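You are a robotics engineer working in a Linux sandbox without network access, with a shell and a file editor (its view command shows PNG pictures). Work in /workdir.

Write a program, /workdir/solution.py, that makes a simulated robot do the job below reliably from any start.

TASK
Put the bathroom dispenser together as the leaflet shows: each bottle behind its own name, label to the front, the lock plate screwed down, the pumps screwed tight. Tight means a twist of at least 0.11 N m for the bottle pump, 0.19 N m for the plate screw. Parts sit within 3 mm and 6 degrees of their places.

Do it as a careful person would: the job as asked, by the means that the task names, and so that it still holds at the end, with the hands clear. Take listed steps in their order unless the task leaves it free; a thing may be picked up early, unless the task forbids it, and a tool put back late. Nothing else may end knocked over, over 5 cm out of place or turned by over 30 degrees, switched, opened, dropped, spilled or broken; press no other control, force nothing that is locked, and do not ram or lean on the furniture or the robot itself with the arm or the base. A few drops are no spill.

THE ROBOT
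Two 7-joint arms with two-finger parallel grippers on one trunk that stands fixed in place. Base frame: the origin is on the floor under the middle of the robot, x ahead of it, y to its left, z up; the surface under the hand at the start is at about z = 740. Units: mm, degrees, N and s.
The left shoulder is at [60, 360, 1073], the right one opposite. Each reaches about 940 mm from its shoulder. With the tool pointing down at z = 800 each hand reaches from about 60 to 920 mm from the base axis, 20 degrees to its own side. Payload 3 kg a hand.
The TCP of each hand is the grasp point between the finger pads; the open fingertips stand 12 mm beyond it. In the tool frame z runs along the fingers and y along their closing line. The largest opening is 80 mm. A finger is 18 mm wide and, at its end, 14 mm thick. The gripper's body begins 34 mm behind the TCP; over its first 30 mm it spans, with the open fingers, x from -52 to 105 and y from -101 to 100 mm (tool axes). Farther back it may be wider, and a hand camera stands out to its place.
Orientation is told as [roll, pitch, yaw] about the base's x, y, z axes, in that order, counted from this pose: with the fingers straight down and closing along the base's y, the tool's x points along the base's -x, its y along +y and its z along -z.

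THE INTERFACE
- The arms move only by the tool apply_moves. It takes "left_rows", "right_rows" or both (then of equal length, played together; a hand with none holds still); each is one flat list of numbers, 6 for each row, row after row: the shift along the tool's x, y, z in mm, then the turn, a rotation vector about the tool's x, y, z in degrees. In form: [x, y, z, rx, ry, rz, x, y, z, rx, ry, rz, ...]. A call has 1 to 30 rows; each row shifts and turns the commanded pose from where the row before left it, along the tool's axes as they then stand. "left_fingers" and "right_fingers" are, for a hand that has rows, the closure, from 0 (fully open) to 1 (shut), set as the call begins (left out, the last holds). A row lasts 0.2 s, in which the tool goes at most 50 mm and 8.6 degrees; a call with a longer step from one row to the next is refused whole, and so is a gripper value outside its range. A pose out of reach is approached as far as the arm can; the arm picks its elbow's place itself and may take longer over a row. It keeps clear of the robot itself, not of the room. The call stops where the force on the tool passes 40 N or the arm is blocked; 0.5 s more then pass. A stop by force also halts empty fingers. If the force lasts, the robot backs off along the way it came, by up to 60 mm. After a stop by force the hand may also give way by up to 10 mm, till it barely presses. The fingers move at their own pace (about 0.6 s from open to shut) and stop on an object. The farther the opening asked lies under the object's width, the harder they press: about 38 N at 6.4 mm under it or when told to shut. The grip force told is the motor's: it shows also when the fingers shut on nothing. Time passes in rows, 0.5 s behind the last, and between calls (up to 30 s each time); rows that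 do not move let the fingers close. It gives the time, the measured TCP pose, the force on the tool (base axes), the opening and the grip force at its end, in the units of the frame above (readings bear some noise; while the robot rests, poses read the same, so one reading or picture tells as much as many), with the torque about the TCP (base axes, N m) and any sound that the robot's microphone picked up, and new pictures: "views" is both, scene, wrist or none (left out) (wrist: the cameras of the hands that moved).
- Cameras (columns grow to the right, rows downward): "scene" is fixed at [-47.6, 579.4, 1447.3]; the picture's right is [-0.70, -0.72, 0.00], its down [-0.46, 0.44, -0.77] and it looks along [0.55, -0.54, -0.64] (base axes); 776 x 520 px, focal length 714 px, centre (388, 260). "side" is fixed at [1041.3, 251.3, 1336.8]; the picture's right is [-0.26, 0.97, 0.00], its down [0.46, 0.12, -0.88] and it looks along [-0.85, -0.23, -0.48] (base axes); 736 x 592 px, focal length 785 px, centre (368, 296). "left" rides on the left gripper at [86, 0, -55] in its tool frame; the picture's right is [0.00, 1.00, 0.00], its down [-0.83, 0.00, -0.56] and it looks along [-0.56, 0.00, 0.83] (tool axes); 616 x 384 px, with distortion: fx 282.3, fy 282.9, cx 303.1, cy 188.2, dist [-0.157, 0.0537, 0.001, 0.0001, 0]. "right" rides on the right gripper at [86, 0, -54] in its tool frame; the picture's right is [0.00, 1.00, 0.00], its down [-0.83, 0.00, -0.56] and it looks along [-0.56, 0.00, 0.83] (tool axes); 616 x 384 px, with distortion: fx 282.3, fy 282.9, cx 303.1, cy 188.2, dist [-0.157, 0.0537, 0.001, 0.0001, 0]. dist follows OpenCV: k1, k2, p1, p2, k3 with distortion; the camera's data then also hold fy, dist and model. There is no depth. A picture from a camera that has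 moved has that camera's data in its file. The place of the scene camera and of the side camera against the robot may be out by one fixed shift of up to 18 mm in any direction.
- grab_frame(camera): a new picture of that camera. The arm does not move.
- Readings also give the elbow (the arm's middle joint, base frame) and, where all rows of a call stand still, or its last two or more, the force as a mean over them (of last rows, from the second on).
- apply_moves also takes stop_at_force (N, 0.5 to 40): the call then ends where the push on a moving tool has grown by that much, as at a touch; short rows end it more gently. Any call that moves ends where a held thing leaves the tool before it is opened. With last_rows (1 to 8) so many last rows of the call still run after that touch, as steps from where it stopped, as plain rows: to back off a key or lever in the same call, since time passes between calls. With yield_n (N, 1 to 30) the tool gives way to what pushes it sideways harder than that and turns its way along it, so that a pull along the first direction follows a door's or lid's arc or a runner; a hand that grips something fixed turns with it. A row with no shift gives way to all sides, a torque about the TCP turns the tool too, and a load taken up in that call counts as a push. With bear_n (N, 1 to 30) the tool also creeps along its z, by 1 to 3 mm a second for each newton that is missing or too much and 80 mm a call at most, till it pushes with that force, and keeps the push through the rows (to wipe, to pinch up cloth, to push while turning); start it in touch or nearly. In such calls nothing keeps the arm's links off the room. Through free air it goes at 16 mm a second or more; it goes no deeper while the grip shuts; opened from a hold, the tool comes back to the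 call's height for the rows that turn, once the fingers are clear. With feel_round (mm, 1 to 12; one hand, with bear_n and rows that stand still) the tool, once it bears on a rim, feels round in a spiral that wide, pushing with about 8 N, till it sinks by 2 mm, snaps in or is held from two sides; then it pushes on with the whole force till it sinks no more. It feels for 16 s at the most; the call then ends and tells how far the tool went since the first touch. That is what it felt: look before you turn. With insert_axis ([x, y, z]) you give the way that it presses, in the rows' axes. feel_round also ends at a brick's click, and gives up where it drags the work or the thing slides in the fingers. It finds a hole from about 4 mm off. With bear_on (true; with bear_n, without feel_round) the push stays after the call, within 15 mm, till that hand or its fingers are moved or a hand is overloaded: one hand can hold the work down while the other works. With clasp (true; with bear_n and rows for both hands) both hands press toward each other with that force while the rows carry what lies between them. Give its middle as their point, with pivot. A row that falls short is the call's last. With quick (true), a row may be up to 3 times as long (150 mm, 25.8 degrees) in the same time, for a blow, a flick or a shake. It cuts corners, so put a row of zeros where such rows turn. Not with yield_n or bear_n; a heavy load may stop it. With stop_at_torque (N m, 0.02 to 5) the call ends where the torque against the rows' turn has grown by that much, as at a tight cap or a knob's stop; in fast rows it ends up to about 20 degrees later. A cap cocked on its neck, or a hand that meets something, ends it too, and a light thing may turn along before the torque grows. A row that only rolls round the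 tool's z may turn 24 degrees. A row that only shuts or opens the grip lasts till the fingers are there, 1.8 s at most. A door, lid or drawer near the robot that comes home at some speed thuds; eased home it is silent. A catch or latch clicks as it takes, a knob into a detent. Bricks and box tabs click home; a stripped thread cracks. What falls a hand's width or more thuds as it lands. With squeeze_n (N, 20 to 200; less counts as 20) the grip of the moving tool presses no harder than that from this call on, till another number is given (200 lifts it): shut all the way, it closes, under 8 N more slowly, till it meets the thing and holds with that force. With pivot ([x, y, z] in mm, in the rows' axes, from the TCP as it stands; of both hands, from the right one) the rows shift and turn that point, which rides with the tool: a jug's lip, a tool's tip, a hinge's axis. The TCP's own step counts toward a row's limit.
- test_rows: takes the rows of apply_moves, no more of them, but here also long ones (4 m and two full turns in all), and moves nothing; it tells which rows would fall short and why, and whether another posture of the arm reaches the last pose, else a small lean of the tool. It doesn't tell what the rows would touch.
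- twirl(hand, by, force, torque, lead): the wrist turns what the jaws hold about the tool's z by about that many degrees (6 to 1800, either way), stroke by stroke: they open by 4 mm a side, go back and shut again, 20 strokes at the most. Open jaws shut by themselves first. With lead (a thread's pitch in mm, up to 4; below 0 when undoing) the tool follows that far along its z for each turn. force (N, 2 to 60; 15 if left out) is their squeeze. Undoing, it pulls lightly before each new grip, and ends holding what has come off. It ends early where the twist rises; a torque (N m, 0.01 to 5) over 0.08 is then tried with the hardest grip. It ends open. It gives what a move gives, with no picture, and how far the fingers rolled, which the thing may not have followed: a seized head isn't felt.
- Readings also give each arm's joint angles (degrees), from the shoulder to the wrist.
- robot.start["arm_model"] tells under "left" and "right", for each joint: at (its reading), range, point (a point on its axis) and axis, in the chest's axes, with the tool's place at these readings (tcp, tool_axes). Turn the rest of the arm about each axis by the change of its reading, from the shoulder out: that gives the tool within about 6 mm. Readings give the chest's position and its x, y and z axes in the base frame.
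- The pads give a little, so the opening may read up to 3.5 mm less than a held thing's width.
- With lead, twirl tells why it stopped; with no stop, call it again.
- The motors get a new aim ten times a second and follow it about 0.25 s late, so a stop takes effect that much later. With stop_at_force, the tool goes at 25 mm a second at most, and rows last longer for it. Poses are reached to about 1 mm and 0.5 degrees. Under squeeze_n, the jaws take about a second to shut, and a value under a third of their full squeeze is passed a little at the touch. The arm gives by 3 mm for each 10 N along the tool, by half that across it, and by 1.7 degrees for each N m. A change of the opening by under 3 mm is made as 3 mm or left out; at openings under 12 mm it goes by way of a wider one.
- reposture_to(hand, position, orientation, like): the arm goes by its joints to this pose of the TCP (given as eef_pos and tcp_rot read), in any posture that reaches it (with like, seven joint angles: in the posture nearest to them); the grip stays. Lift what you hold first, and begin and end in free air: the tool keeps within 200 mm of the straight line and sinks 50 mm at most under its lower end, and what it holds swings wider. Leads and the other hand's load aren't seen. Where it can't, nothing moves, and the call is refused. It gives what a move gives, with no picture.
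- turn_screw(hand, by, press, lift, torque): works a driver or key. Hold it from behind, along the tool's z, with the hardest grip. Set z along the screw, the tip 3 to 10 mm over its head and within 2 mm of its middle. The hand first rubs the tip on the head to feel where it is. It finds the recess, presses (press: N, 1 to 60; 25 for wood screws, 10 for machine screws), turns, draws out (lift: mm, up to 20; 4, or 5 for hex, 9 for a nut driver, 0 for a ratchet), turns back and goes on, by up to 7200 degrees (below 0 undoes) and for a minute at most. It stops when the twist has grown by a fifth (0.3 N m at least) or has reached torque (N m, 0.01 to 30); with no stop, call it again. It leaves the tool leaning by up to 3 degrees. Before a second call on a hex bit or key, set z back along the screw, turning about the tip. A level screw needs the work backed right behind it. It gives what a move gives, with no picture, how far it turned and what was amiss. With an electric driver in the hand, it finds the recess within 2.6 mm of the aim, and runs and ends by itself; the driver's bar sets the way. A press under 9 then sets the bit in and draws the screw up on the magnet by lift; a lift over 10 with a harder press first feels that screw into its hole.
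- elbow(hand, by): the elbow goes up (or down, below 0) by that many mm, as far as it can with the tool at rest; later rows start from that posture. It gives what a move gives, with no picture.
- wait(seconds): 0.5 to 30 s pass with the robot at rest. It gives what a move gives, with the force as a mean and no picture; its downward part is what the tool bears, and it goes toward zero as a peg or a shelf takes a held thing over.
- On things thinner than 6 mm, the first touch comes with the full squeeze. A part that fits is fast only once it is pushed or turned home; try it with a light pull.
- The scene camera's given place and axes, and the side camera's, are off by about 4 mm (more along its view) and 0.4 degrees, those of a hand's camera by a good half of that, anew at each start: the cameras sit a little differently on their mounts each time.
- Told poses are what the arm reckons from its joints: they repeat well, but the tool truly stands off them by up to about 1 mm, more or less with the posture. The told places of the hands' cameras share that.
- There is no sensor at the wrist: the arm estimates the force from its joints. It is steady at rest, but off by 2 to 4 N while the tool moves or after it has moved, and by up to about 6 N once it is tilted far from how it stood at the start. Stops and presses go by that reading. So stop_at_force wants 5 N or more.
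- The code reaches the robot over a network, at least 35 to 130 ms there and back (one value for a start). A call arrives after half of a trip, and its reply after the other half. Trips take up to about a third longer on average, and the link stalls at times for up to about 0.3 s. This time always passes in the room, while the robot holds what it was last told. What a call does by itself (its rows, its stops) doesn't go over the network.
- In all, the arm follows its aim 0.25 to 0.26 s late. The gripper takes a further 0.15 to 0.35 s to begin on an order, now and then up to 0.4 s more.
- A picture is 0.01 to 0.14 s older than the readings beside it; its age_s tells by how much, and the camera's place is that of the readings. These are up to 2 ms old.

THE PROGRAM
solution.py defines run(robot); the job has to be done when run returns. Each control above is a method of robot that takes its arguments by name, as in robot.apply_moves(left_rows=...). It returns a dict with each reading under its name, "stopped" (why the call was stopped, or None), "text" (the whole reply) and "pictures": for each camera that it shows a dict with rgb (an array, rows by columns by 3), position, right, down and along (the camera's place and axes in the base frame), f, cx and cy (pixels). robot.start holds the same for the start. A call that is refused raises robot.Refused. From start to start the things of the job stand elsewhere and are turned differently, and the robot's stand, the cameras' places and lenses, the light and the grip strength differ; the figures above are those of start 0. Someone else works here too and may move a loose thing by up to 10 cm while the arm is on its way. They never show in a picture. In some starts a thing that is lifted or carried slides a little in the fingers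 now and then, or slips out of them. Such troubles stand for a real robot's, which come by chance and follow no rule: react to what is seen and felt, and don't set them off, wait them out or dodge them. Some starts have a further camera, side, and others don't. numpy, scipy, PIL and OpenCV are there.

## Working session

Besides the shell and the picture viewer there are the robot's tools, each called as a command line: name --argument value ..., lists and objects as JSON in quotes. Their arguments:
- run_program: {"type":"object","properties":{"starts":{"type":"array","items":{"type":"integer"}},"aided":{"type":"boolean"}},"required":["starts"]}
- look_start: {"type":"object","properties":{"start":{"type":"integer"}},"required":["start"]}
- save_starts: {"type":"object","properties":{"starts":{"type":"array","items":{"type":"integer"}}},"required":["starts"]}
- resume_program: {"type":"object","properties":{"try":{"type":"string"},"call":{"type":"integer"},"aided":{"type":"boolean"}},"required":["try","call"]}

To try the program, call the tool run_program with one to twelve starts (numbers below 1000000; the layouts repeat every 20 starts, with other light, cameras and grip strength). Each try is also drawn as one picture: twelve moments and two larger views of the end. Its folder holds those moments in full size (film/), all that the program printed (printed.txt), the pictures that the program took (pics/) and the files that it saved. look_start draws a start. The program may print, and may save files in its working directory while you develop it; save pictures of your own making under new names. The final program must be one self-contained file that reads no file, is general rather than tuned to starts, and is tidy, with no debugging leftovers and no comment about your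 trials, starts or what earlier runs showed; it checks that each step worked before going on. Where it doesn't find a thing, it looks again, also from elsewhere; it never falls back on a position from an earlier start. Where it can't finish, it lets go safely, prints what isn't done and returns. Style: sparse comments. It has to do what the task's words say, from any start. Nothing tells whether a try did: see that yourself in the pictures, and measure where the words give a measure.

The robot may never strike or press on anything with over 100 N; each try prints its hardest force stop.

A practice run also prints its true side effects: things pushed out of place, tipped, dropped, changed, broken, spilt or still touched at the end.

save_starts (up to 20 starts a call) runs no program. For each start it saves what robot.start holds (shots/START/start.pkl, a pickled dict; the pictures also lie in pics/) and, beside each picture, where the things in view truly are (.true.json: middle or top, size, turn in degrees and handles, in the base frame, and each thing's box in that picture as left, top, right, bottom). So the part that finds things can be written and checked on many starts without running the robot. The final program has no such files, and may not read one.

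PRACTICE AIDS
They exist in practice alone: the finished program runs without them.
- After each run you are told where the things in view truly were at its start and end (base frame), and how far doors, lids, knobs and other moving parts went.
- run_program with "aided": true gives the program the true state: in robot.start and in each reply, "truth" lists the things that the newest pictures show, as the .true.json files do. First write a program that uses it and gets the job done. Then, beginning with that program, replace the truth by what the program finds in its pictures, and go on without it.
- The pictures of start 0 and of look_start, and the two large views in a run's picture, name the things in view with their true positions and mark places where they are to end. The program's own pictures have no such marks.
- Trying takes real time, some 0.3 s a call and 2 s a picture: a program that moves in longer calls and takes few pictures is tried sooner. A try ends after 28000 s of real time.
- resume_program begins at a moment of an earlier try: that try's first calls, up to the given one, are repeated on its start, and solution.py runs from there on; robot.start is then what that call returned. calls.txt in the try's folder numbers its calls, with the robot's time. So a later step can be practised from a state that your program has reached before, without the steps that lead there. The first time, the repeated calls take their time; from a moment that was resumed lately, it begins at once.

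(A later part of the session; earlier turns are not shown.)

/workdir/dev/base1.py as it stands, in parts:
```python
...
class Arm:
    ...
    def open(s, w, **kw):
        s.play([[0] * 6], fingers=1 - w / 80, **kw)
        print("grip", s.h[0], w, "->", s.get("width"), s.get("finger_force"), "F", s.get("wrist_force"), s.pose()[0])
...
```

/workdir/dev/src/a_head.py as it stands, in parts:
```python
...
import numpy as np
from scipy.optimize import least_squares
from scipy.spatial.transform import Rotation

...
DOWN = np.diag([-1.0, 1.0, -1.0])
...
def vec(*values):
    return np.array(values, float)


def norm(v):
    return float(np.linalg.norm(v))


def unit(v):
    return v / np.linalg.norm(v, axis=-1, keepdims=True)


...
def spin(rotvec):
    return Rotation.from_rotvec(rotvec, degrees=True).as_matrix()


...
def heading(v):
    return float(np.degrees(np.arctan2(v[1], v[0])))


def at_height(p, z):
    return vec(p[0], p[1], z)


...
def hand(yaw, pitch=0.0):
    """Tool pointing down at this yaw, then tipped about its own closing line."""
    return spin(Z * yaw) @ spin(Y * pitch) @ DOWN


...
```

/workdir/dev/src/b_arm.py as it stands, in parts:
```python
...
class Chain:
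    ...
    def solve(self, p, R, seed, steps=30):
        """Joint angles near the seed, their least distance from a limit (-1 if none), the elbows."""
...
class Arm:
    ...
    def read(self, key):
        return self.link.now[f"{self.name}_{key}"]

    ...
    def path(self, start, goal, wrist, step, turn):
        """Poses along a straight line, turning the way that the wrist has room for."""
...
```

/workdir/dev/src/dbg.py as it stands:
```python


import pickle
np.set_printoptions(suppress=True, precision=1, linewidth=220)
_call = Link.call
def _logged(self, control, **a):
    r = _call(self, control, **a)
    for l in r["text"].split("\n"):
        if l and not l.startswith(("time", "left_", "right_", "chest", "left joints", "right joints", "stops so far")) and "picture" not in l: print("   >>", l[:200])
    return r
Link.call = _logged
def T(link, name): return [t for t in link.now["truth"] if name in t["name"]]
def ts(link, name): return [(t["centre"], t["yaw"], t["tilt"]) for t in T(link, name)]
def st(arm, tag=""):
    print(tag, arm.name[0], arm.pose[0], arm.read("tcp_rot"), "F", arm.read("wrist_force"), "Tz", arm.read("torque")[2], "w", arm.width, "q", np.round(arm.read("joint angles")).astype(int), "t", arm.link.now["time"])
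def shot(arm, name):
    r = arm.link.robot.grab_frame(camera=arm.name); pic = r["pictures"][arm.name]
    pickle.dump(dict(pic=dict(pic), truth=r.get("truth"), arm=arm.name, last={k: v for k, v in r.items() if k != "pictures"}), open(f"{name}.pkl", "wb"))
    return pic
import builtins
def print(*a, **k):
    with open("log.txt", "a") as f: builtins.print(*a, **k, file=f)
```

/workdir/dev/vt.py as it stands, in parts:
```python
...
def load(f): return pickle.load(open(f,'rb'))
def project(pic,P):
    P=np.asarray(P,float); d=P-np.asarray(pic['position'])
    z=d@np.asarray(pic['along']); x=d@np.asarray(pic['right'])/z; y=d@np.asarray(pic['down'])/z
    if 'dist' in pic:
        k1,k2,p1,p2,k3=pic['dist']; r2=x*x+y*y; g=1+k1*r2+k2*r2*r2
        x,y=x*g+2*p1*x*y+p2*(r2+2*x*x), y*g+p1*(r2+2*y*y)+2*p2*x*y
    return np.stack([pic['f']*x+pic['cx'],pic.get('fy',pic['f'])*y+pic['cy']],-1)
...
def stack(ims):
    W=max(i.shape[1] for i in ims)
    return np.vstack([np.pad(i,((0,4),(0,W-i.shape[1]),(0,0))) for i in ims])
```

View /workdir/viz/m1.png

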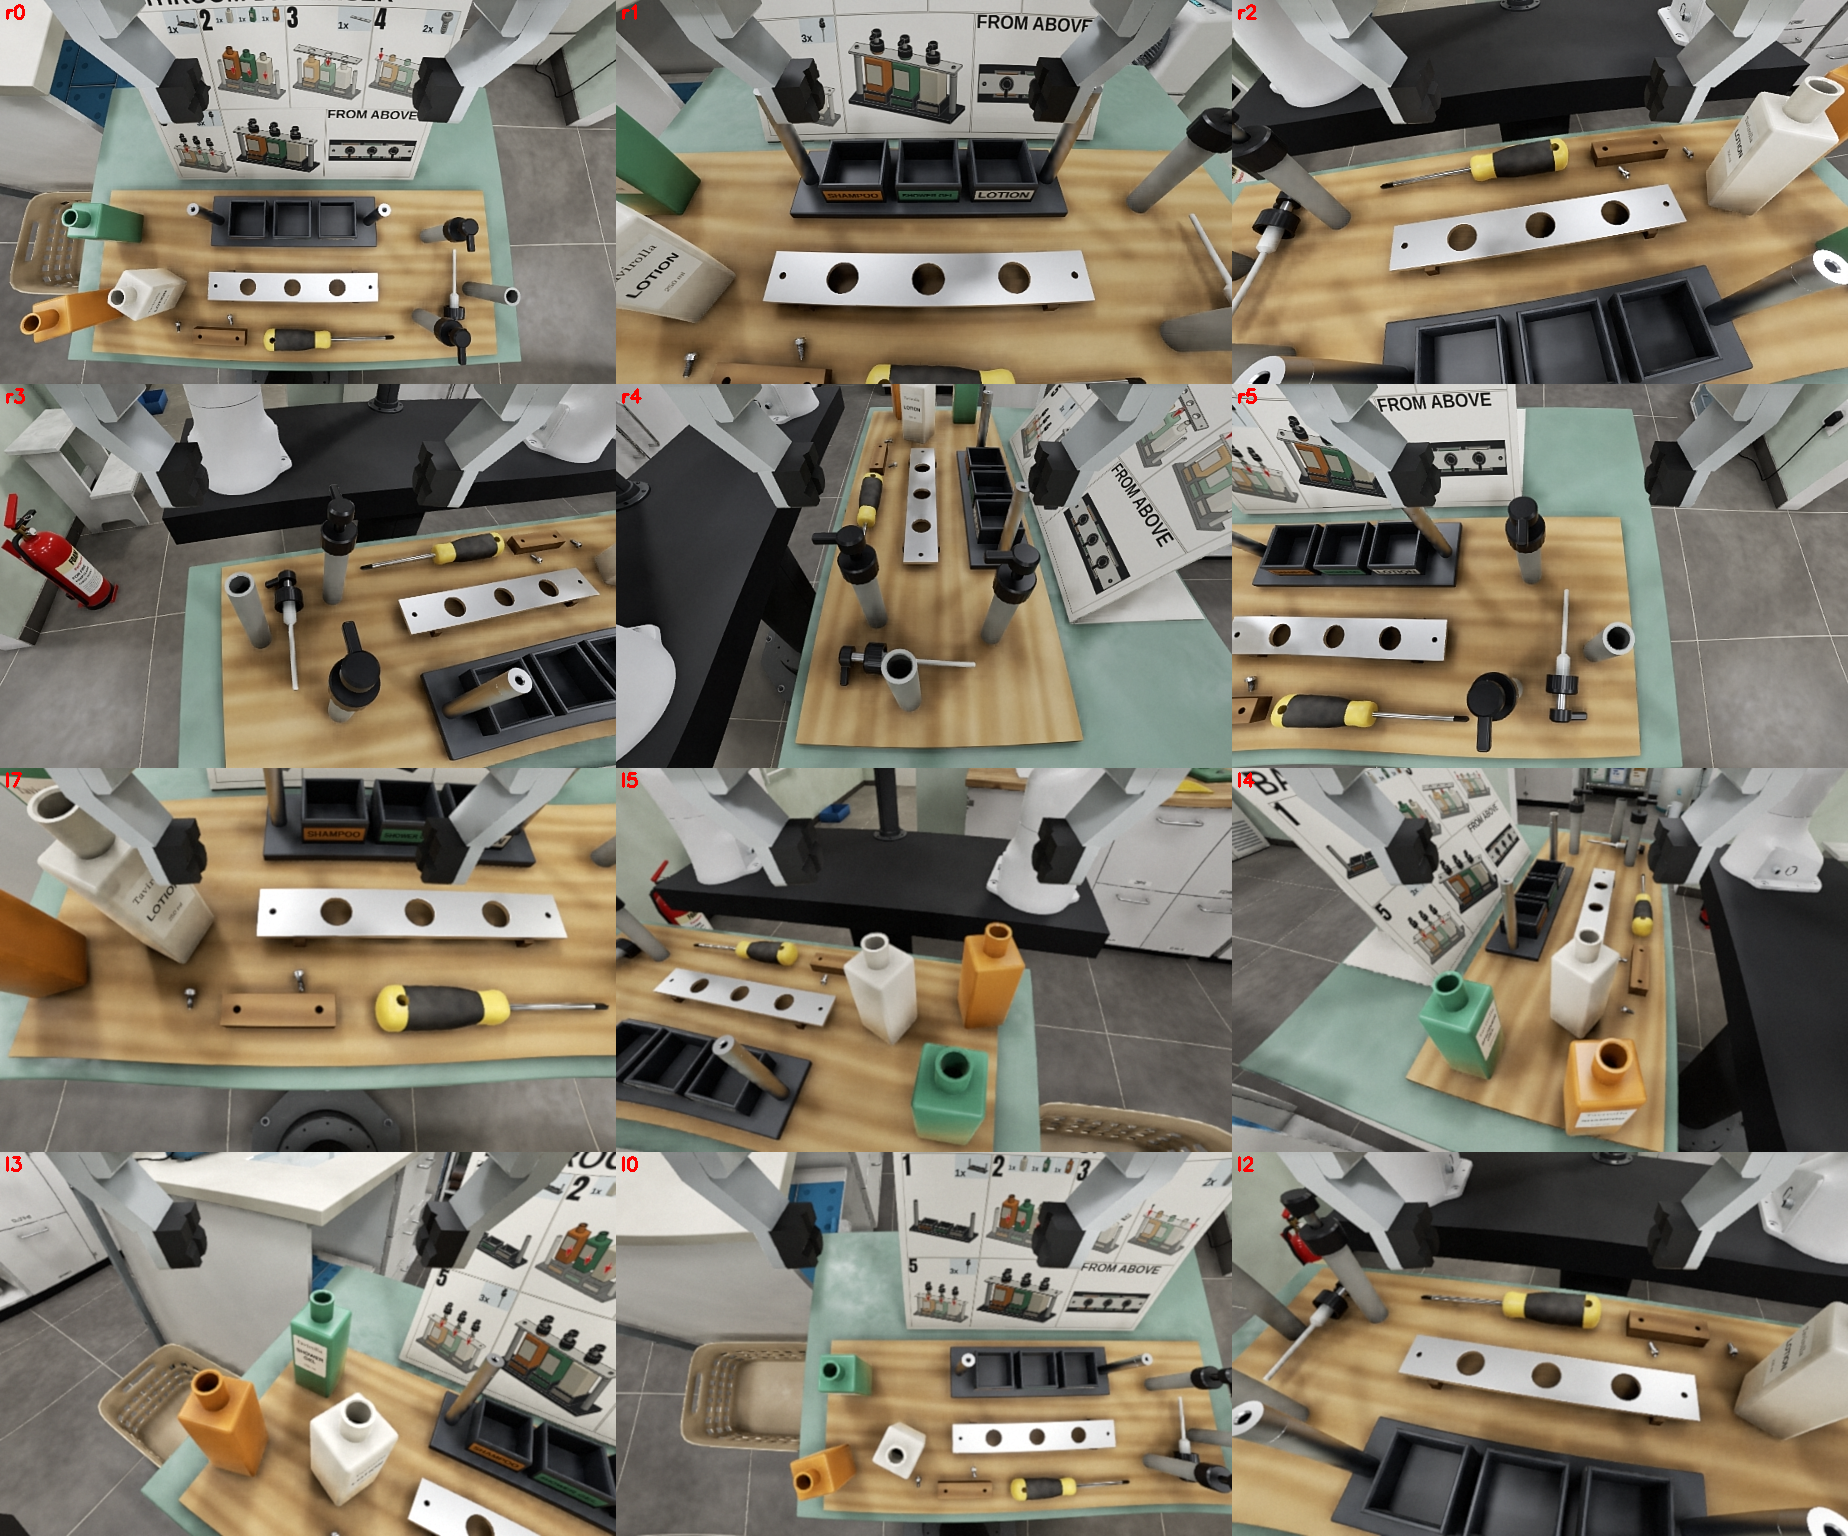

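```bash
cd /workdir; cat > dev/lab.py <<'EOF'
# offline bench: loads the sources and saved pictures
import glob, os, pickle, sys, time
import numpy as np
np.set_printoptions(suppress=True, precision=2, linewidth=220)
SRC = sorted(glob.glob('/workdir/dev/src/[a-z]_*.py'))
exec(compile(''.join(open(f).read() for f in SRC), 'src', 'exec'), globals())
RUNS = sorted(glob.glob('/workdir/runs/01[78]_start*'), key=lambda s: int(s.split('start')[1]))
def raw(run, name): return pickle.load(open(f'{run}/{name}.pkl', 'rb'))
def truth(run):
    out = {}
    for f in sorted(glob.glob(run + '/*.pkl')):
        for t in pickle.load(open(f, 'rb')).get('truth') or []: out[(t['name'], tuple(np.round(np.array(t['centre']) / 8)))] = t
    return list(out.values())
def named(tr, n): return [t for t in tr if n in t['name']]
def grid(ims, cols, out, sc=1):
    H = max(i.shape[0] for i in ims); W = max(i.shape[1] for i in ims); rows = (len(ims) + cols - 1) // cols
    M = np.zeros((rows * (H + 2), cols * (W + 2), 3), np.uint8)
    for k, i in enumerate(ims):
        if i.ndim == 2: i = np.dstack([i] * 3)
        M[k // cols * (H + 2):k // cols * (H + 2) + i.shape[0], k % cols * (W + 2):k % cols * (W + 2) + i.shape[1]] = i
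    if sc != 1: M = cv2.resize(M, None, fx=sc, fy=sc, interpolation=cv2.INTER_AREA if sc < 1 else cv2.INTER_CUBIC)
    cv2.imwrite('/workdir/viz/' + out, M[:, :, ::-1])
EOF
cat > dev/t1.py <<'EOF'
exec(open('/workdir/dev/lab.py').read())
sys.path.insert(0,'/workdir/dev'); import vt
import collections
S=collections.defaultdict(list)
for run in RUNS:
    tr=truth(run); B=at_height(named(tr,'board')[0]['centre'],750); line=[]
    for name in ('r0','r1','r2','r3','r5','l0','l1','l7','l5','l4','l3'):
        p=raw(run,name)['pic']; im=cv2.GaussianBlur(p['rgb'].astype(np.float32),(0,0),1)+2
        r,g,b=im.transpose(2,0,1); warm=(g/r>.6)&(g/r<.88)&(b/g>.42)&(b/g<.78)&(r>50)
        ref=np.median(im[warm],0); 
        if name in('r0','r1','r3','l0','l7','l3'): line.append('%3.0f %.2f %.2f'%(ref[0],ref[1]/ref[0],ref[2]/ref[1]))
        def add(k,P):
            uv=vt.project(p,np.array(P,float)); 
            for u,v in np.round(uv).astype(int):
                if 0<=u<616 and 0<=v<250:
                    c=np.log(im[v,u]/ref); S[k].append([c[1],c[1]-c[0],c[2]-c[1]])
        if name in('r0','l0','r1','l1'):
            add('plate',[B+vec(-20,y,17) for y in(-100,-35,35,100)]); add('holder',[B+vec(49,y,12) for y in(-100,-35,35,100)])
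            add('yellow',[B+vec(-100,y,26) for y in(-52,32)]); add('grip',[B+vec(-100,y,28) for y in(0,-20)])
            add('table',[B+vec(x,-355,-10) for x in(-100,0,100)]); add('wood',[B+vec(x,y,0) for x in(-125,-60,20) for y in(-160,-100,0,60)])
        if name in('l0','l5','l4','l3'):
            for t in named(tr,'dispenser bottle'):
                c=vec(*t['centre']); Rm=spin(Z*t['yaw']); d=unit(at_height(p['position']-c,0))
                add(t['name'][:6]+'top',[c+Rm@vec(a,b_,39) for a in(-17,17) for b_ in(-17,17)])
                add(t['name'][:6]+'side',[c+d*25+Z*28])
    print(run[-7:],' | '.join(line))
for k,v in S.items():
    v=np.array(v); print(k.ljust(11),len(v),*[np.percentile(v[:,i],[3,15,50,85,97]).round(2) for i in range(3)])
EOF
python3 dev/t1.py
```

```text
start20 141 0.78 0.61 | 136 0.78 0.61 | 132 0.78 0.61 | 128 0.75 0.62 | 123 0.74 0.60 | 121 0.75 0.61
start21 180 0.75 0.62 | 180 0.74 0.60 | 168 0.73 0.60 | 144 0.74 0.61 | 151 0.72 0.59 | 146 0.74 0.62
start22 118 0.73 0.61 | 126 0.72 0.58 | 109 0.72 0.57 | 122 0.73 0.60 | 127 0.71 0.56 | 108 0.75 0.60
start24 135 0.72 0.60 | 124 0.72 0.60 | 132 0.72 0.59 | 134 0.76 0.63 | 123 0.75 0.64 | 124 0.76 0.62
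start27 162 0.77 0.66 | 153 0.76 0.64 | 157 0.76 0.64 | 174 0.77 0.66 | 171 0.76 0.65 | 183 0.76 0.65
start28 118 0.73 0.64 | 111 0.71 0.62 | 107 0.72 0.61 | 127 0.75 0.64 | 126 0.74 0.62 | 141 0.74 0.63
start29 144 0.75 0.63 | 163 0.73 0.59 | 147 0.71 0.57 | 143 0.76 0.62 | 130 0.73 0.61 | 135 0.75 0.61
start30 164 0.82 0.68 | 152 0.81 0.68 | 155 0.81 0.68 | 171 0.81 0.67 | 175 0.81 0.68 | 173 0.79 0.67
start31 138 0.75 0.67 | 144 0.74 0.64 | 149 0.74 0.65 | 143 0.77 0.67 | 143 0.77 0.68 | 151 0.76 0.66
start32 176 0.80 0.64 | 170 0.80 0.62 | 173 0.80 0.63 | 155 0.81 0.64 | 157 0.79 0.63 | 153 0.79 0.63
start33 148 0.81 0.72 | 146 0.81 0.71 | 132 0.80 0.70 | 147 0.80 0.71 | 136 0.80 0.71 | 149 0.78 0.69
start34 129 0.79 0.66 | 136 0.78 0.63 | 140 0.77 0.64 | 120 0.77 0.65 | 124 0.75 0.62 | 124 0.76 0.65
start35 165 0.78 0.66 | 155 0.77 0.65 | 162 0.77 0.65 | 139 0.79 0.66 | 140 0.78 0.65 | 149 0.78 0.65
start37 173 0.78 0.62 | 165 0.77 0.60 | 157 0.76 0.59 | 158 0.78 0.63 | 165 0.76 0.61 | 170 0.77 0.61
start38 132 0.77 0.61 | 156 0.75 0.59 | 145 0.75 0.59 | 136 0.77 0.61 | 142 0.75 0.60 | 127 0.76 0.61
start39 152 0.79 0.68 | 152 0.78 0.66 | 136 0.78 0.66 | 140 0.79 0.66 | 135 0.78 0.66 | 146 0.77 0.67
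plate       256 [0.19 0.46 0.63 0.81 0.92] [0.21 0.23 0.25 0.27 0.29] [0.36 0.4  0.43 0.46 0.48]
holder      256 [-1.4  -1.1  -0.72 -0.35 -0.11] [0.16 0.2  0.24 0.26 0.28] [0.33 0.38 0.42 0.46 0.48]
yellow      64 [-0.18  0.11  0.48  0.58  0.65] [0.06 0.11 0.15 0.16 0.18] [-0.48 -0.33 -0.22 -0.12 -0.08]
grip        64 [-1.16 -0.84 -0.7  -0.6  -0.56] [0.12 0.14 0.17 0.19 0.21] [0.24 0.26 0.31 0.34 0.36]
table       105 [-1.51 -0.13  0.27  0.33  0.39] [0.07 0.17 0.33 0.41 0.42] [0.03 0.17 0.28 0.33 0.39]
wood        640 [-0.31 -0.11  0.11  0.22  0.34] [-0.05 -0.02  0.01  0.04  0.07] [-0.09 -0.05 -0.01  0.02  0.06]
shampotop   252 [-1.94 -0.02  0.16  0.32  0.48] [-0.88 -0.21 -0.12 -0.03  0.09] [-0.92 -0.49 -0.36 -0.13  0.19]
shamposide  64 [-0.42 -0.28 -0.17  0.02  0.28] [-0.33 -0.3  -0.26 -0.15 -0.07] [-0.89 -0.8  -0.67 -0.4  -0.14]
showertop   252 [-1.68 -0.04  0.2   0.44  0.53] [0.45 0.57 0.7  0.77 1.24] [-0.21  0.12  0.16  0.24  0.29]
showerside  63 [-0.55 -0.41 -0.12  0.09  0.28] [0.5  0.62 0.72 0.78 0.82] [-0.06  0.01  0.09  0.14  0.2 ]
lotiontop   256 [-0.44  0.49  0.62  0.71  0.83] [0.18 0.21 0.24 0.25 0.26] [0.27 0.35 0.38 0.41 0.43]
lotionside  64 [0.11 0.23 0.36 0.58 0.65] [0.14 0.16 0.19 0.22 0.24] [0.24 0.27 0.31 0.36 0.38]
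```

```bash
cd /workdir; python3 - <<'EOF'
import re
s=open('dev/src/a_head.py').read()
s=s.replace("from scipy.optimize import least_squares\n","from scipy.spatial import ConvexHull\n")
s+='''

def upright(p, yaw=0.0):
    return vec(*p), spin(Z * yaw)


def compose(a, b):
    return a[0] + a[1] @ b[0], a[1] @ b[1]


def inverse(a):
    return -a[1].T @ a[0], a[1].T


def carry(pose, points):
    return pose[0] + np.asarray(points) @ pose[1].T


def lattice(xs, ys, zs):
    return np.array(list(itertools.product(*map(np.atleast_1d, (xs, ys, zs)))), float)


def ring(centre, radius, n=24):
    angle = np.arange(n) * 2 * np.pi / n
    return vec(*centre) + radius * np.column_stack([np.cos(angle), np.sin(angle), np.zeros(n)])
'''
open('dev/src/a_head.py','w').write(s)
EOF
cat > dev/src/c_shapes.py <<'EOF'


# ---------------------------------------------------------------- shapes

class Solid:
    """A convex piece of a thing. Its tone tells whether it is lighter (1) or darker (-1) than what is round it."""

    def __init__(self, corners, colour=None, tone=0, outlined=True):
        self.corners, self.colour, self.tone, self.outlined = np.array(corners, float), colour, tone, outlined
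        planes = np.unique(ConvexHull(self.corners).equations.round(4), axis=0)
        self.normals, self.offsets = planes[:, :3], planes[:, 3]

    def distance(self, points):
        return (points @ self.normals.T + self.offsets).max(-1)

    def crossed(self, origin, points, far=1.0, grow=0.0):
        """Whether the rays from the origin to the points (times `far`) pass through it."""
        height = self.normals @ origin + self.offsets - grow
        slope = (points - origin) @ self.normals.T
        t = -height / np.where(np.abs(slope) < 1e-9, 1e-9, slope)
        enter, leave = np.where(slope < -1e-9, t, -np.inf).max(1), np.where(slope > -1e-9, t, np.inf).min(1)
        return np.maximum(enter, 0) < np.minimum(leave, far)

    def cloud(self, spacing=5.0):
        low, high = self.corners.min(0), self.corners.max(0)
        points = lattice(*[np.linspace(a, b, int((b - a) / spacing) + 2) for a, b in zip(low, high)])
        depth = self.distance(points)
        return np.vstack([self.corners, points[(depth < 0.3) & (depth > -spacing)]])


def block(xs, ys, zs, *look, **options):
    return Solid(lattice(xs, ys, zs), *look, **options)


def rod(profile, *look, at=(0, 0), **options):
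    """A solid of revolution along z from (z, radius) pairs."""
    return Solid(np.vstack([ring((*at, z), r) for z, r in profile]), *look, **options)


class Model:
    """Solids, rims (closed lines on faces that look along z, with the tone inside them) and coloured spots."""

    def __init__(self, solids, rims=(), spots=()):
        self.solids, self.rims, self.spots = solids, rims, spots
        self._cloud = None

    @property
    def cloud(self):
        if self._cloud is None:
            self._cloud = np.vstack([solid.cloud() for solid in self.solids])
        return self._cloud


class Thing:
    def __init__(self, model, pose):
        self.model, self.pose, self.match = model, pose, 0.0

    @property
    def p(self):
        return self.pose[0]

    @property
    def R(self):
        return self.pose[1]

    @property
    def yaw(self):
        return heading(self.R[:, 0])

    def at(self, *local):
        return carry(self.pose, vec(*local))

    def hides(self, origin, points, grow=0.0):
        back = inverse(self.pose)
        origin, points = carry(back, origin), carry(back, points)
        return np.any([solid.crossed(origin, points, grow=grow) for solid in self.model.solids], axis=0)


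def rectangle(half_x, half_y, z, at=(0, 0)):
    return vec((1, 1, 0), (-1, 1, 0), (-1, -1, 0), (1, -1, 0)) * (half_x, half_y, 0) + (*at, z)


def border(half_x, half_y, z, n=(5, 12)):
    return np.vstack([lattice(np.linspace(-half_x, half_x, n[0]), (-half_y, half_y), z),
                      lattice((-half_x, half_x), np.linspace(-half_y, half_y, n[1]), z)])


def gripper(opening):
    solids = [block((-21, 21), (-104, 104), (-120, -34)), block((-54, 30), (-30, 30), (-100, -44)),
              block((72, 113), (-15, 15), (-85, -46)), block((25, 100), (-12, 12), (-100, -68)),
              rod([(-300, 62), (-110, 55)])]
    for side in (1, -1):
        inner = opening / 2
        solids.append(block((-9.5, 9.5), (side * inner, side * (inner + 14.5)), (-8, 12)))
        solids.append(Solid(np.vstack([lattice((-10, 10), (side * inner, side * (inner + 15)), -4),
                                       lattice((-11, 11), (side * (inner + 6), side * (inner + 29)), -34)])))
    return Model(solids)


POCKETS = (70.0, 0.0, -70.0)
POSTS = (122.0, -122.0)
POST_HEIGHT = 122.0
POCKET_FLOOR = 12.0
BOTTLE_HEIGHT = 134.0
PLATE_THICKNESS = 5.0
STANDS = ((-70, -205), (-30, -295), (60, -225))
SCREW_HOLES = ((-100, 85), (-100, 145))

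BOARD = Model(
    [block((-140, 140), (-340, 340), (-10, 0), "wood")],
    spots=[("wood", 1.0, border(132, 332, 0)), ("wood", -1.0, border(152, 352, 0))])

FIXTURES = Model(
    [rod([(0, 12), (110, 12)], "grey", at=at) for at in STANDS]
    + [block((-112, -88), (73, 157), (0, 16), "wood")]
    + [block((-45, 5), (y - 5, y + 5), (0, 12), "wood") for y in (-90, 90)])

LEAFLET = Model([Solid(np.vstack([lattice((152, 162), (-300, 300), -10), lattice((280, 290), (-300, 300), 260)]))])

HOLDER = Model(
    [block((-42, 42), (-136, 136), (0, 10), "dark", -1)]
    + [block((-30, 30), (y - 30, y + 30), (10, 38), "dark", -1, outlined=False) for y in POCKETS]
    + [rod([(10, 8), (POST_HEIGHT, 8)], "grey", at=(0, y), outlined=False) for y in POSTS],
    rims=[(ring((0, y, POST_HEIGHT), 8), 1) for y in POSTS],
    spots=[("dark", 1.0, border(36, 130, 8)), ("dark", -1.0, border(50, 144, 4))])

PLATE = Model(
    [block((-22, 22), (-134, 134), (0, PLATE_THICKNESS), "light", outlined=False)],
    rims=[(rectangle(22, 134, PLATE_THICKNESS), 1)]
    + [(ring((0, y, PLATE_THICKNESS), 13), -1) for y in POCKETS]
    + [(ring((0, y, PLATE_THICKNESS), 2.75, 12), -1) for y in POSTS],
    spots=[("light", 1.0, border(18, 130, 5)), ("light", -0.6, border(28, 140, 5)),
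           ("light", -0.4, np.vstack([ring((0, y, 5), 7, 4) for y in POCKETS]))])


def bottle_model(colour):
    body = np.vstack([lattice((-a, a), (-b, b), (0, 104)) for a, b in ((25, 23), (23, 25))] + [rectangle(23, 23, 106)])
    return Model(
        [Solid(body, colour), rod([(106, 11.5), (BOTTLE_HEIGHT, 11.5)], colour)],
        rims=[(ring((0, 0, BOTTLE_HEIGHT), 8.75), -1)],
        spots=[(colour, 0.6, border(20, 20, 102, (3, 3))), (colour, 0.4, border(20, 20, 24, (3, 3))),
               (colour, -0.4, border(32, 32, 102, (4, 4))), (colour, -0.4, border(32, 32, 24, (4, 4)))])


BOTTLES = {colour: bottle_model(colour) for colour in ("orange", "green", "light")}

PUMP_BODY = [rod([(17, 10.5), (29, 10.5)], "dark", -1), rod([(3, 5), (17, 5)], "grey", outlined=False),
             rod([(-16, 16.5), (3, 16.5)], "dark", -1), rod([(-36, 7.25), (-16, 7.25)], "light", 1),
             rod([(-108, 2.75), (-36, 2.75)], "light", 1)]
PUMP = Model(PUMP_BODY + [block((-29.5, 0), (-3.5, 3.5), (21, 28), "dark", -1)])

SCREW = Model([rod([(-4, 4.5), (0, 4.5)], "grey"), rod([(-16, 2.5), (-4, 2.5)], "grey")])

DRIVER_LENGTH = 204.0
DRIVER = Model([rod([(0, 8), (5, 13.5), (14, 16), (22, 16)], "yellow"), rod([(22, 16), (45, 16), (82, 12.5)], "dark", -1),
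                rod([(82, 12.5), (96, 13.5), (106, 9)], "yellow"), rod([(106, 3), (194, 3)], "grey"),
                rod([(194, 3), (DRIVER_LENGTH, 1)], "dark", -1)])
EOF
cat > dev/src/d_vision.py <<'EOF'


# ---------------------------------------------------------------- vision

# log(green / red) and log(blue / green), counted from the board's wood
HUES = {"wood": (0, 0), "plain": (0.21, 0.37), "table": (0.41, 0.28), "green": (0.66, 0.15),
        "orange": (-0.15, -0.36), "yellow": (0.15, -0.24)}


def ramp(value, low, high):
    return np.clip((value - low) / (high - low), 0, 1)


def sample(image, pixels):
    shape = pixels.shape[:-1]
    flat = np.float32(pixels).reshape(-1, 2)
    pad = np.vstack([flat, np.zeros((-len(flat) % 256, 2), np.float32)]).reshape(-1, 256, 2)
    values = cv2.remap(image, pad, None, cv2.INTER_LINEAR, borderMode=cv2.BORDER_REPLICATE)
    return values.reshape(-1, *image.shape[2:])[:len(flat)].reshape(shape + image.shape[2:])


class Lens:
    """What is learned about one hand's camera: the error of its mount, and how it sees the wood."""

    def __init__(self):
        self.error = np.zeros(6)
        self.wood = None


class View:
    def __init__(self, picture, lens, tool, opening):
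        self.lens, self.picture = lens, picture
        self.mount = vec(*picture["position"]), np.column_stack([picture[k] for k in ("right", "down", "along")])
        self.hand = Thing(gripper(opening), tool)
        self.height, self.width = picture["rgb"].shape[:2]
        smooth = cv2.GaussianBlur(np.float32(picture["rgb"]), (0, 0), 0.8) + 3
        red, green, blue = smooth.transpose(2, 0, 1)
        warm = (green > 0.6 * red) & (green < 0.88 * red) & (blue > 0.45 * green) & (blue < 0.78 * green) & (red > 50)
        if lens.wood is None or warm.mean() > 0.2:
            lens.wood = np.median(smooth[warm], axis=0) if warm.any() else vec(150, 115, 74)
        self.rgb = np.float32(smooth / lens.wood[1])
        logs = np.log(smooth / lens.wood)
        self.shade = np.float32(logs[..., 1])
        a, b = logs[..., 1] - logs[..., 0], logs[..., 2] - logs[..., 1]
        cost = np.stack([2 * (a - u) ** 2 + (b - v) ** 2 for u, v in HUES.values()]) / 0.04
        odds = np.exp(cost.min(0) - cost)
        black = ramp(-self.shade, 1.1, 1.5)
        self.maps = {name: share * (1 - black) for name, share in zip(HUES, odds / odds.sum(0))}
        plain = self.maps["plain"]
        self.maps["dark"] = np.maximum(plain * ramp(-self.shade, 0.0, 0.5), black)
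        self.maps["light"] = plain * ramp(self.shade, -0.3, 0.15)
        self.maps["grey"] = plain + black
        self.maps = {name: np.float32(share) for name, share in self.maps.items()}

    @property
    def eye(self):
        return compose(self.mount, (self.lens.error[:3], spin(self.lens.error[3:])))

    def project(self, points):
        origin, axes = self.eye
        local = (points - origin) @ axes
        depth = np.maximum(local[..., 2], 0.4 * np.linalg.norm(local, axis=-1))
        x, y = local[..., 0] / depth, local[..., 1] / depth
        k1, k2, p1, p2, _ = self.picture["dist"]
        r2 = x * x + y * y
        gain = 1 + k1 * r2 + k2 * r2 * r2
        x, y = x * gain + 2 * p1 * x * y + p2 * (r2 + 2 * x * x), y * gain + p1 * (r2 + 2 * y * y) + 2 * p2 * x * y
        return np.stack([self.picture["f"] * x + self.picture["cx"], self.picture["fy"] * y + self.picture["cy"]], -1)

    def framed(self, pixels, margin=3):
        return np.all((pixels > margin) & (pixels < (self.width - margin, self.height - margin)), axis=-1)

    def sees(self, points, others=()):
        seen = self.framed(self.project(points))
        for thing in (self.hand, *others):
            if seen.any():
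                seen[seen] = ~thing.hides(self.eye[0], points[seen], grow=1.5)
        return seen

    def open_area(self, others):
        area = np.ones((self.height, self.width), np.uint8)
        fingers = [(self.hand.pose, solid) for solid in self.hand.model.solids[-4:]]
        for pose, solid in fingers + [(thing.pose, solid) for thing in others for solid in thing.model.solids]:
            corners = carry(pose, solid.corners)
            pixels = self.project(np.vstack([corners, (corners + corners[::-1]) / 2]))
            if self.framed(pixels, -150).any():
                cv2.fillConvexPoly(area, cv2.convexHull(np.int32(pixels)), 0)
        return np.float32(cv2.erode(area, np.ones((5, 5), np.uint8)))


def search(model, views, centre, half, yaws, others=(), cell=2.0, tip=np.eye(3), best=3):
    """Slides the model's spots over the plane through `centre`. Returns the best (score, pose) pairs."""
    spots = [(colour, weight / len(points), point)
             for colour, weight, points in model.spots for point in points @ tip.T]
    pad = int(max(norm(point[:2]) for _, _, point in spots) / cell) + 2
    nx, ny = (int(h / cell) for h in half)
    grid = lattice(np.arange(-nx - pad, nx + pad + 1), np.arange(-ny - pad, ny + pad + 1), 0) * cell + centre
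    grid = grid.reshape(2 * (nx + pad) + 1, -1, 3)
    areas = [view.open_area(others) for view in views]
    layers = {}

    def layer(colour, z):
        if (colour, z) not in layers:
            total, count = 0, 1e-3
            for view, area in zip(views, areas):
                pixels = view.project(grid + Z * z)
                seen = sample(area, pixels) * view.framed(pixels)
                total, count = total + seen * sample(view.maps[colour], pixels), count + seen
            layers[colour, z] = np.float32((total + 0.1 * 0.3) / (count + 0.1))
        return layers[colour, z]

    top = np.full((2 * nx + 1, 2 * ny + 1), -9, np.float32)
    top_yaw = np.zeros_like(top)
    for yaw in yaws:
        score, R = np.zeros_like(top), spin(Z * yaw)
        for colour, weight, point in spots:
            i, j = pad + np.rint((R @ point)[:2] / cell).astype(int)
            score += weight * layer(colour, 2 * round(point[2] / 2))[i:i + 2 * nx + 1, j:j + 2 * ny + 1]
        top_yaw[score > top] = yaw
        top = np.maximum(top, score)
    found = []
    for _ in range(best):
        i, j = np.unravel_index(top.argmax(), top.shape)
        found.append((float(top[i, j]), (grid[i + pad, j + pad], spin(Z * top_yaw[i, j]) @ tip)))
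        cv2.circle(top, (int(j), int(i)), 8, -9, -1)
    return found


def outline(thing, view, others=()):
    """Visible points of a thing's edges in its own frame, their outward directions in the picture, their tones."""
    eye = carry(inverse(thing.pose), view.eye[0])
    loops = [(rim, tone, None) for rim, tone in thing.model.rims if eye[2] > rim[0, 2]]
    for solid in thing.model.solids:
        if solid.outlined:
            local = carry(compose(inverse(view.eye), thing.pose), solid.corners)
            if local[:, 2].min() > 5:
                hull = cv2.convexHull(np.float32(1000 * local[:, :2] / local[:, 2:]), returnPoints=False)[:, 0]
                loops.append((solid.corners[hull], solid.tone, solid))
    found = [(np.zeros((0, 3)), np.zeros((0, 2)), np.zeros(0))]
    for loop, tone, owner in loops:
        loop = np.vstack([loop, loop[:1]])
        pixels = view.project(carry(thing.pose, loop))
        run = np.concatenate([[0], np.cumsum(np.linalg.norm(np.diff(pixels, axis=0), axis=1))])
        n = int(np.clip(run[-1] / 3, 10, 150))
        marks = (np.arange(n) + 0.5) / n * run[-1]
        points, before, after = (np.column_stack([np.interp((marks + d) % run[-1], run, loop[:, k]) for k in range(3)])
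                                 for d in (0, -1, 1))
        along = unit(view.project(carry(thing.pose, after)) - view.project(carry(thing.pose, before)) + 1e-9)
        turning = np.sign(np.sum(pixels[:-1, 0] * pixels[1:, 1] - pixels[1:, 0] * pixels[:-1, 1]))
        keep = view.sees(carry(thing.pose, points), others)
        for solid in thing.model.solids:
            if solid is not owner:
                alike = owner is not None and solid.colour == owner.colour
                keep &= ~solid.crossed(eye, points, far=9 if alike else 1, grow=0.6 if alike else -0.3)
        found.append((points[keep], turning * along[keep, ::-1] * (1, -1), np.full(keep.sum(), tone)))
    return [np.concatenate(column) for column in zip(*found)]


def nearest_edges(view, pixels, outward, tones, reach):
    """For each outline point: how far off the likeliest edge lies, and how strong it is."""
    steps = np.arange(-reach - 1, reach + 1.01, 0.5)
    profile = sample(view.rgb, pixels[:, None] + steps[:, None] * outward[:, None])
    drop = profile[:, :-2] - profile[:, 2:]
    strength = np.select([tones[:, None] > 0, tones[:, None] < 0],
                         [1.3 * drop[..., 2], -0.8 * (drop[..., 0] + drop[..., 1])], np.linalg.norm(drop, axis=-1))
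    left, middle, right = strength[:, :-2], strength[:, 1:-1], strength[:, 2:]
    peaks = np.where((middle >= left) & (middle >= right), np.maximum(middle, 0), 0)
    k = (np.sqrt(peaks) * np.exp(-0.5 * (steps[2:-2] / reach) ** 2)).argmax(1)
    rows = np.arange(len(k))
    left, middle, right = left[rows, k], middle[rows, k], right[rows, k]
    between = np.clip((right - left) / (2 * (2 * middle - left - right) + 1e-6), -0.5, 0.5)
    return steps[2:-2][k] + 0.5 * between, peaks[rows, k]


def nudged(pose, change, frame):
    return pose[0] + frame @ change[:3], spin(frame @ change[3:]) @ pose[1]


FLAT = vec(20, 20, 0, 0, 0, 20)


def fit(things, views, others=(), play=FLAT, frame=np.eye(3), reaches=(5, 4, 3, 2, 2), lens=None):
    """Moves the things till their edges lie on those in the views, and sets their match.

    `play` is how far each may shift and turn along the frame's axes. With `lens`, its mount is corrected too.
    """
    starts = [thing.pose for thing in things]
    spread = np.concatenate([play] * len(things) + [[2.5] * 3 + [0.3] * 3 if lens else []])
    free = np.flatnonzero(spread)
    x = np.concatenate([np.zeros(6 * len(things)), lens.error if lens else []])

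    def apply(x):
        for i, thing in enumerate(things):
            thing.pose = nudged(starts[i], x[6 * i:6 * i + 6], frame)
        if lens:
            lens.error = x[-6:].copy()

    def misses(x):
        apply(x)
        return np.concatenate([((view.project(carry(thing.pose, points)) - edges) * outward).sum(1)
                               for thing, view, points, outward, edges in pairs])

    for reach in reaches:
        pairs, weights, owners = [], [], []
        for (i, thing), view in itertools.product(enumerate(things), views):
            points, outward, tones = outline(thing, view, [t for t in (*things, *others) if t is not thing])
            if len(points):
                pixels = view.project(carry(thing.pose, points))
                offset, strength = nearest_edges(view, pixels, outward, tones, reach)
                pairs.append((thing, view, points, outward, pixels + offset[:, None] * outward))
                weights.append(ramp(strength, 0.02, 0.10))
                owners.append(np.full(len(points), i))
        if not pairs:
            break
        weights, owners = np.concatenate(weights), np.concatenate(owners)
        miss = misses(x)
        J = np.column_stack([(misses(x + 0.01 * np.eye(len(x))[k]) - miss) / 0.01 for k in free])
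        step = np.zeros(len(free))
        for _ in range(6):
            w = weights / (1 + ((miss + J @ step) / (0.3 * reach)) ** 2)
            step = -np.linalg.solve(J.T * w @ J + np.diag(spread[free] ** -2.0), J.T * w @ miss + x[free] / spread[free] ** 2)
        x[free] += step
        good = weights * (np.abs(misses(x)) < 1.2)
        for i, thing in enumerate(things):
            thing.match = good[owners == i].sum() / max(np.sum(owners == i), 12)
    return things[0]
EOF
cat >> dev/lab.py <<'EOF'
LENSES = {}
def load(run, name):
    d = raw(run, name); a = d.get('arm') or ('left' if 'left_eef_pos' in d['last'] and norm(vec(*d['last']['left_eef_pos']) - d['pic']['position']) < 120 else 'right'); r = d['last']
    lens = LENSES.setdefault((run, a), Lens())
    R = Rotation.from_euler("xyz", r[a + "_tcp_rot"], degrees=True).as_matrix() @ DOWN
    return View(d['pic'], lens, (vec(*r[a + '_eef_pos']), R), r[a + '_width'])
def draw(view, things, sc=2, crop=None, others=(), dots=True, size=None):
    im = cv2.resize(view.picture['rgb'], None, fx=sc, fy=sc, interpolation=cv2.INTER_CUBIC)
    for t in things:
        P, n, tone = outline(t, view, [o for o in (*things, *others) if o is not t])
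        if len(P) and dots:
            for u, k in zip(view.project(carry(t.pose, P)), tone):
                cv2.circle(im, tuple(np.int32(((u + .5) * sc - .5) * 16)), 12, {0: (255, 0, 255), 1: (255, 0, 0), -1: (0, 255, 255)}[int(k)], -1, cv2.LINE_AA, 4)
    if crop is not None:
        u = np.int32(view.project(vec(*crop)) * sc); w, h = size or (300, 300)
        im = np.pad(im, ((2000, 2000), (2000, 2000), (0, 0)))[2000 + u[1] - h // 2:2000 + u[1] + h // 2, 2000 + u[0] - w // 2:2000 + u[0] + w // 2]
    return np.ascontiguousarray(im[::-1, ::-1])
def classes(view):
    col = dict(wood=(150, 100, 40), table=(150, 220, 200), green=(0, 200, 0), orange=(255, 100, 0), yellow=(255, 255, 0), dark=(0, 0, 200), light=(255, 255, 255))
    return np.uint8(np.clip(sum(view.maps[k][..., None] * vec(*c) for k, c in col.items()), 0, 255) * (0.5 + 0.5 * view.open_area([])[..., None]))[::-1, ::-1]
EOF
cat > dev/t2.py <<'EOF'
exec(open('/workdir/dev/lab.py').read())
ims=[]
for run,n in [(RUNS[2],'r0'),(RUNS[5],'l7'),(RUNS[10],'r5'),(RUNS[14],'l3')]:
    v=load(run,n); ims+=[v.picture['rgb'][::-1,::-1],classes(v)]
grid(ims,2,'m1.png',1.2)
EOF
python3 dev/t2.py
```

```text
Traceback (most recent call last):
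  File "/workdir/dev/t2.py", line 4, in <module>
    v=load(run,n); ims+=[v.picture['rgb'][::-1,::-1],classes(v)]
  File "<string>", line 27, in load
KeyError: 'right_tcp_rot'
```

View /workdir/viz/m1.png

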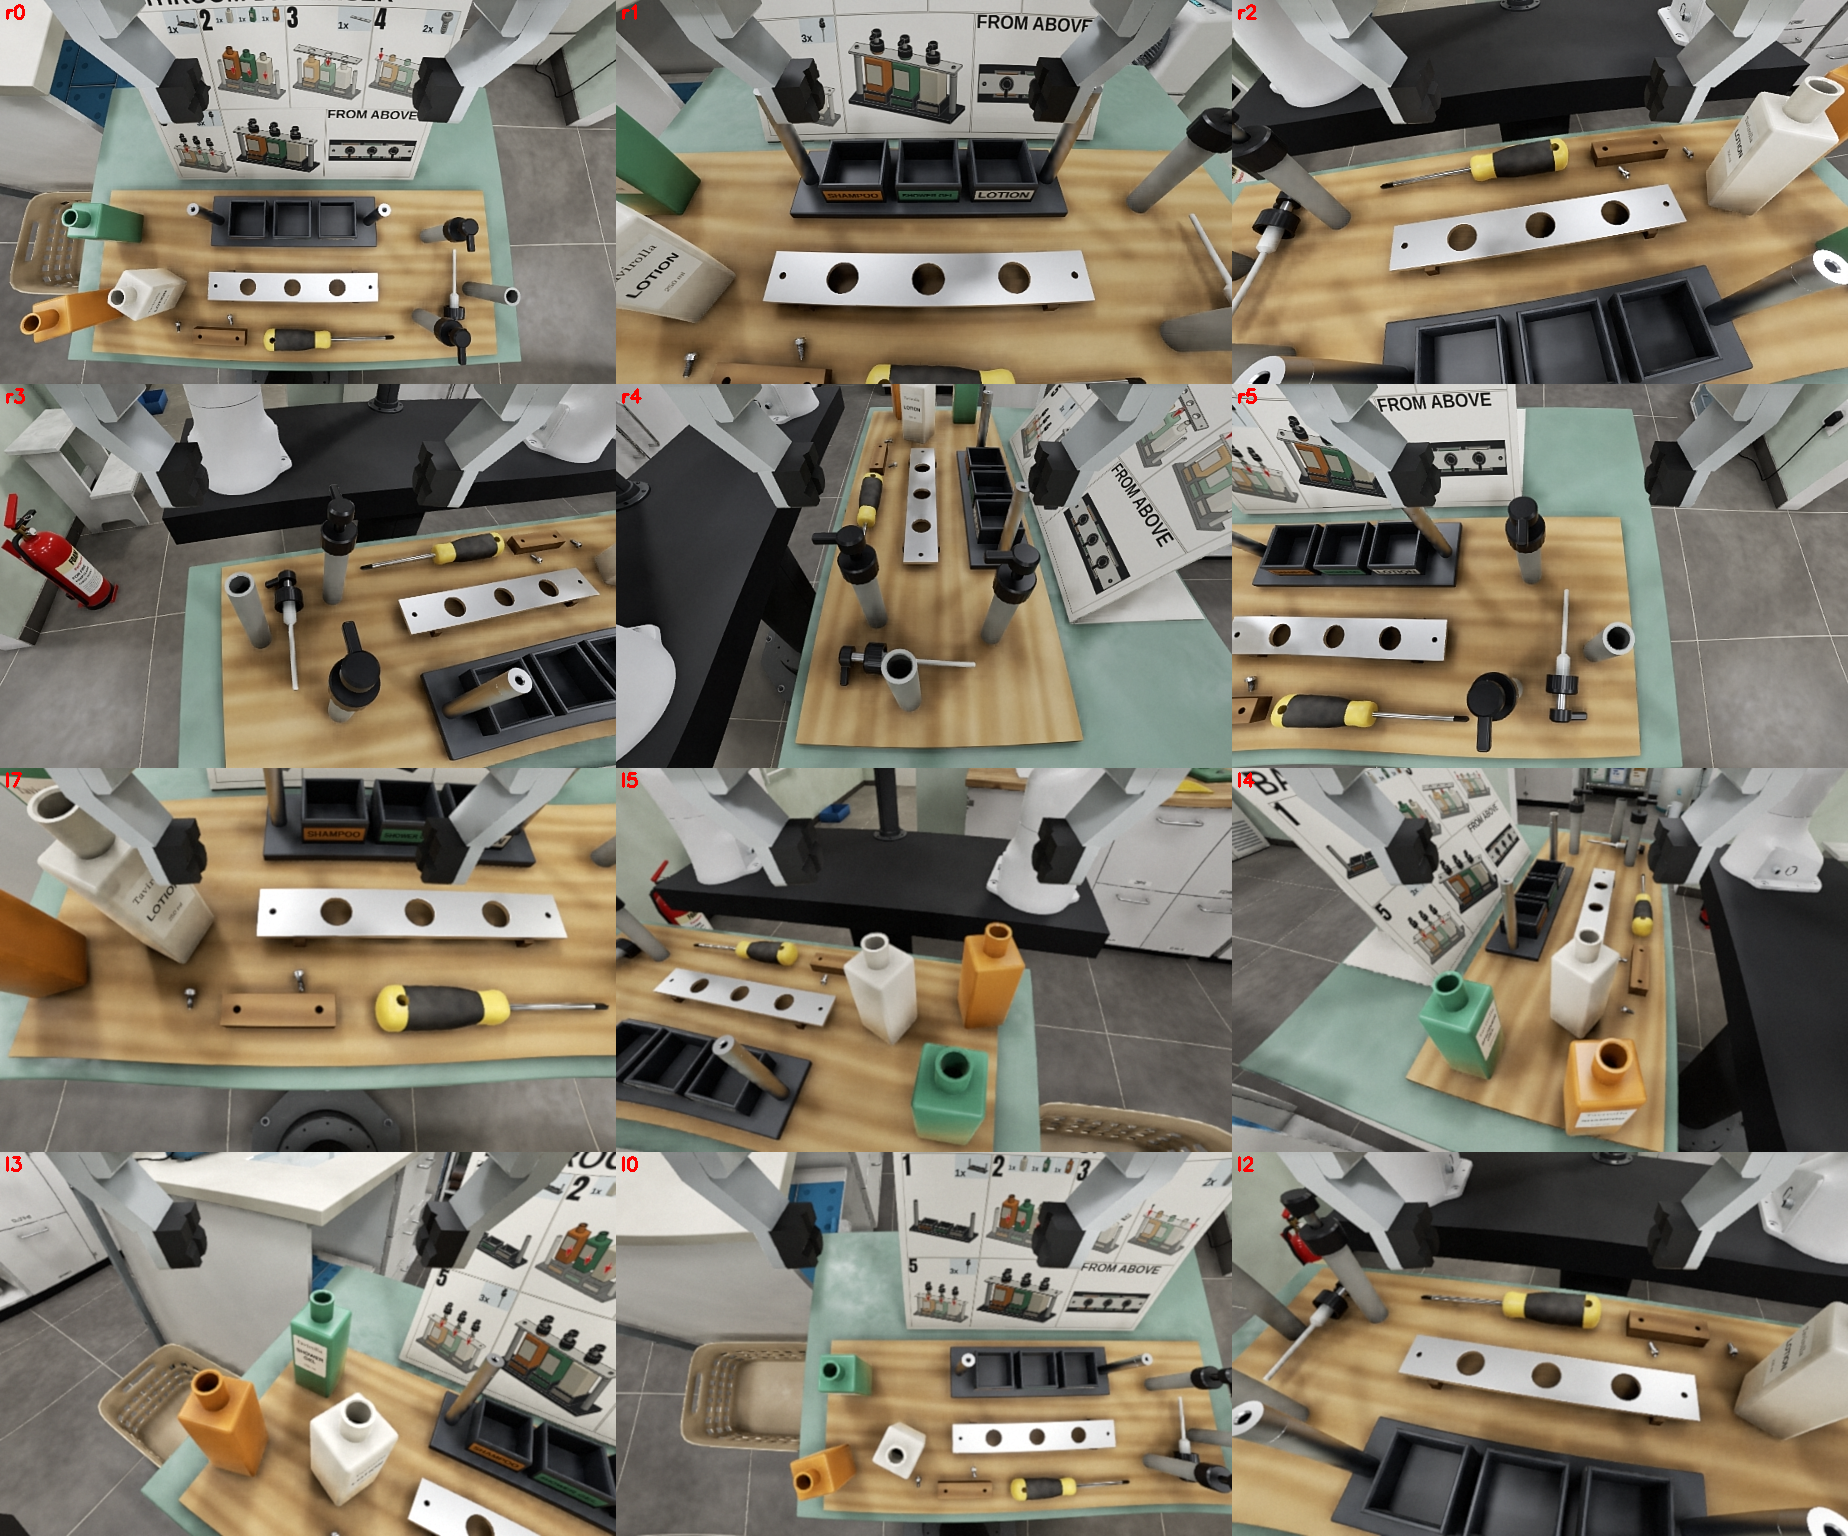

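```bash
cd /workdir; python3 - <<'EOF'
s=open('dev/lab.py').read()
a=s.index("def load(run, name):"); b=s.index("def draw(")
s=s[:a]+'''_s0 = pickle.load(open('/workdir/shots/0/start.pkl', 'rb'))
def _mount(pic): return vec(*pic["position"]), np.column_stack([pic[k] for k in ("right", "down", "along")])
MOUNT = {a: compose(inverse((vec(*_s0[a + '_eef_pos']), Rotation.from_euler("xyz", _s0[a + "_tcp_rot"], degrees=True).as_matrix() @ DOWN)), _mount(_s0['pictures'][a])) for a in ('left', 'right')}
def load(run, name, arm=None):
    d = raw(run, name); r = d['last']
    a = arm or d.get('arm') or ('left' if norm(vec(*r['left_eef_pos']) - d['pic']['position']) < 120 else 'right')
    lens = LENSES.setdefault((run, a), Lens())
    tool = (vec(*r[a + '_eef_pos']), Rotation.from_euler("xyz", r[a + "_tcp_rot"], degrees=True).as_matrix() @ DOWN) if a + '_tcp_rot' in r else compose(_mount(d['pic']), inverse(MOUNT[a]))
    return View(d['pic'], lens, tool, r.get(a + '_width', 80))
'''+s[b:]
open('dev/lab.py','w').write(s)
s=open('dev/src/dbg.py').read()
s=s.replace('last={k: v for k, v in r.items() if k != "pictures"}','last={k: v for k, v in arm.link.now.items() if k not in ("pictures", "truth")}')
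open('dev/src/dbg.py','w').write(s)
EOF
rm viz/m1.png; python3 dev/t2.py; python3 -c "
exec(open('/workdir/dev/lab.py').read())
print(MOUNT); print(raw(RUNS[0],'r1')['last'].keys()); print({k:v for k,v in raw(RUNS[0],'r1')['pic'].items() if k!='rgb'})"
```

```text
{'left': (array([ 86.21,  -0.74, -54.05]), array([[-0.  , -0.83, -0.56],
       [ 1.  , -0.  ,  0.  ],
       [-0.  , -0.56,  0.83]])), 'right': (array([ 86.6,   0.8, -54.8]), array([[-0.  , -0.83, -0.56],
       [ 1.  , -0.  , -0.  ],
       [-0.  , -0.56,  0.83]]))}
dict_keys(['stopped', 'text', 'taken', 'truth'])
{'position': array([336.2,  49.9, 987.6]), 'right': array([0., 1., 0.]), 'down': array([ 0.83, -0.  ,  0.56]), 'along': array([ 0.56, -0.  , -0.83]), 'f': 282.3, 'cx': 303.1, 'cy': 188.2, 'fy': 282.9, 'dist': array([-0.16,  0.05,  0.  ,  0.  ,  0.  ]), 'model': 'radial', 'age_s': 0.049}
```

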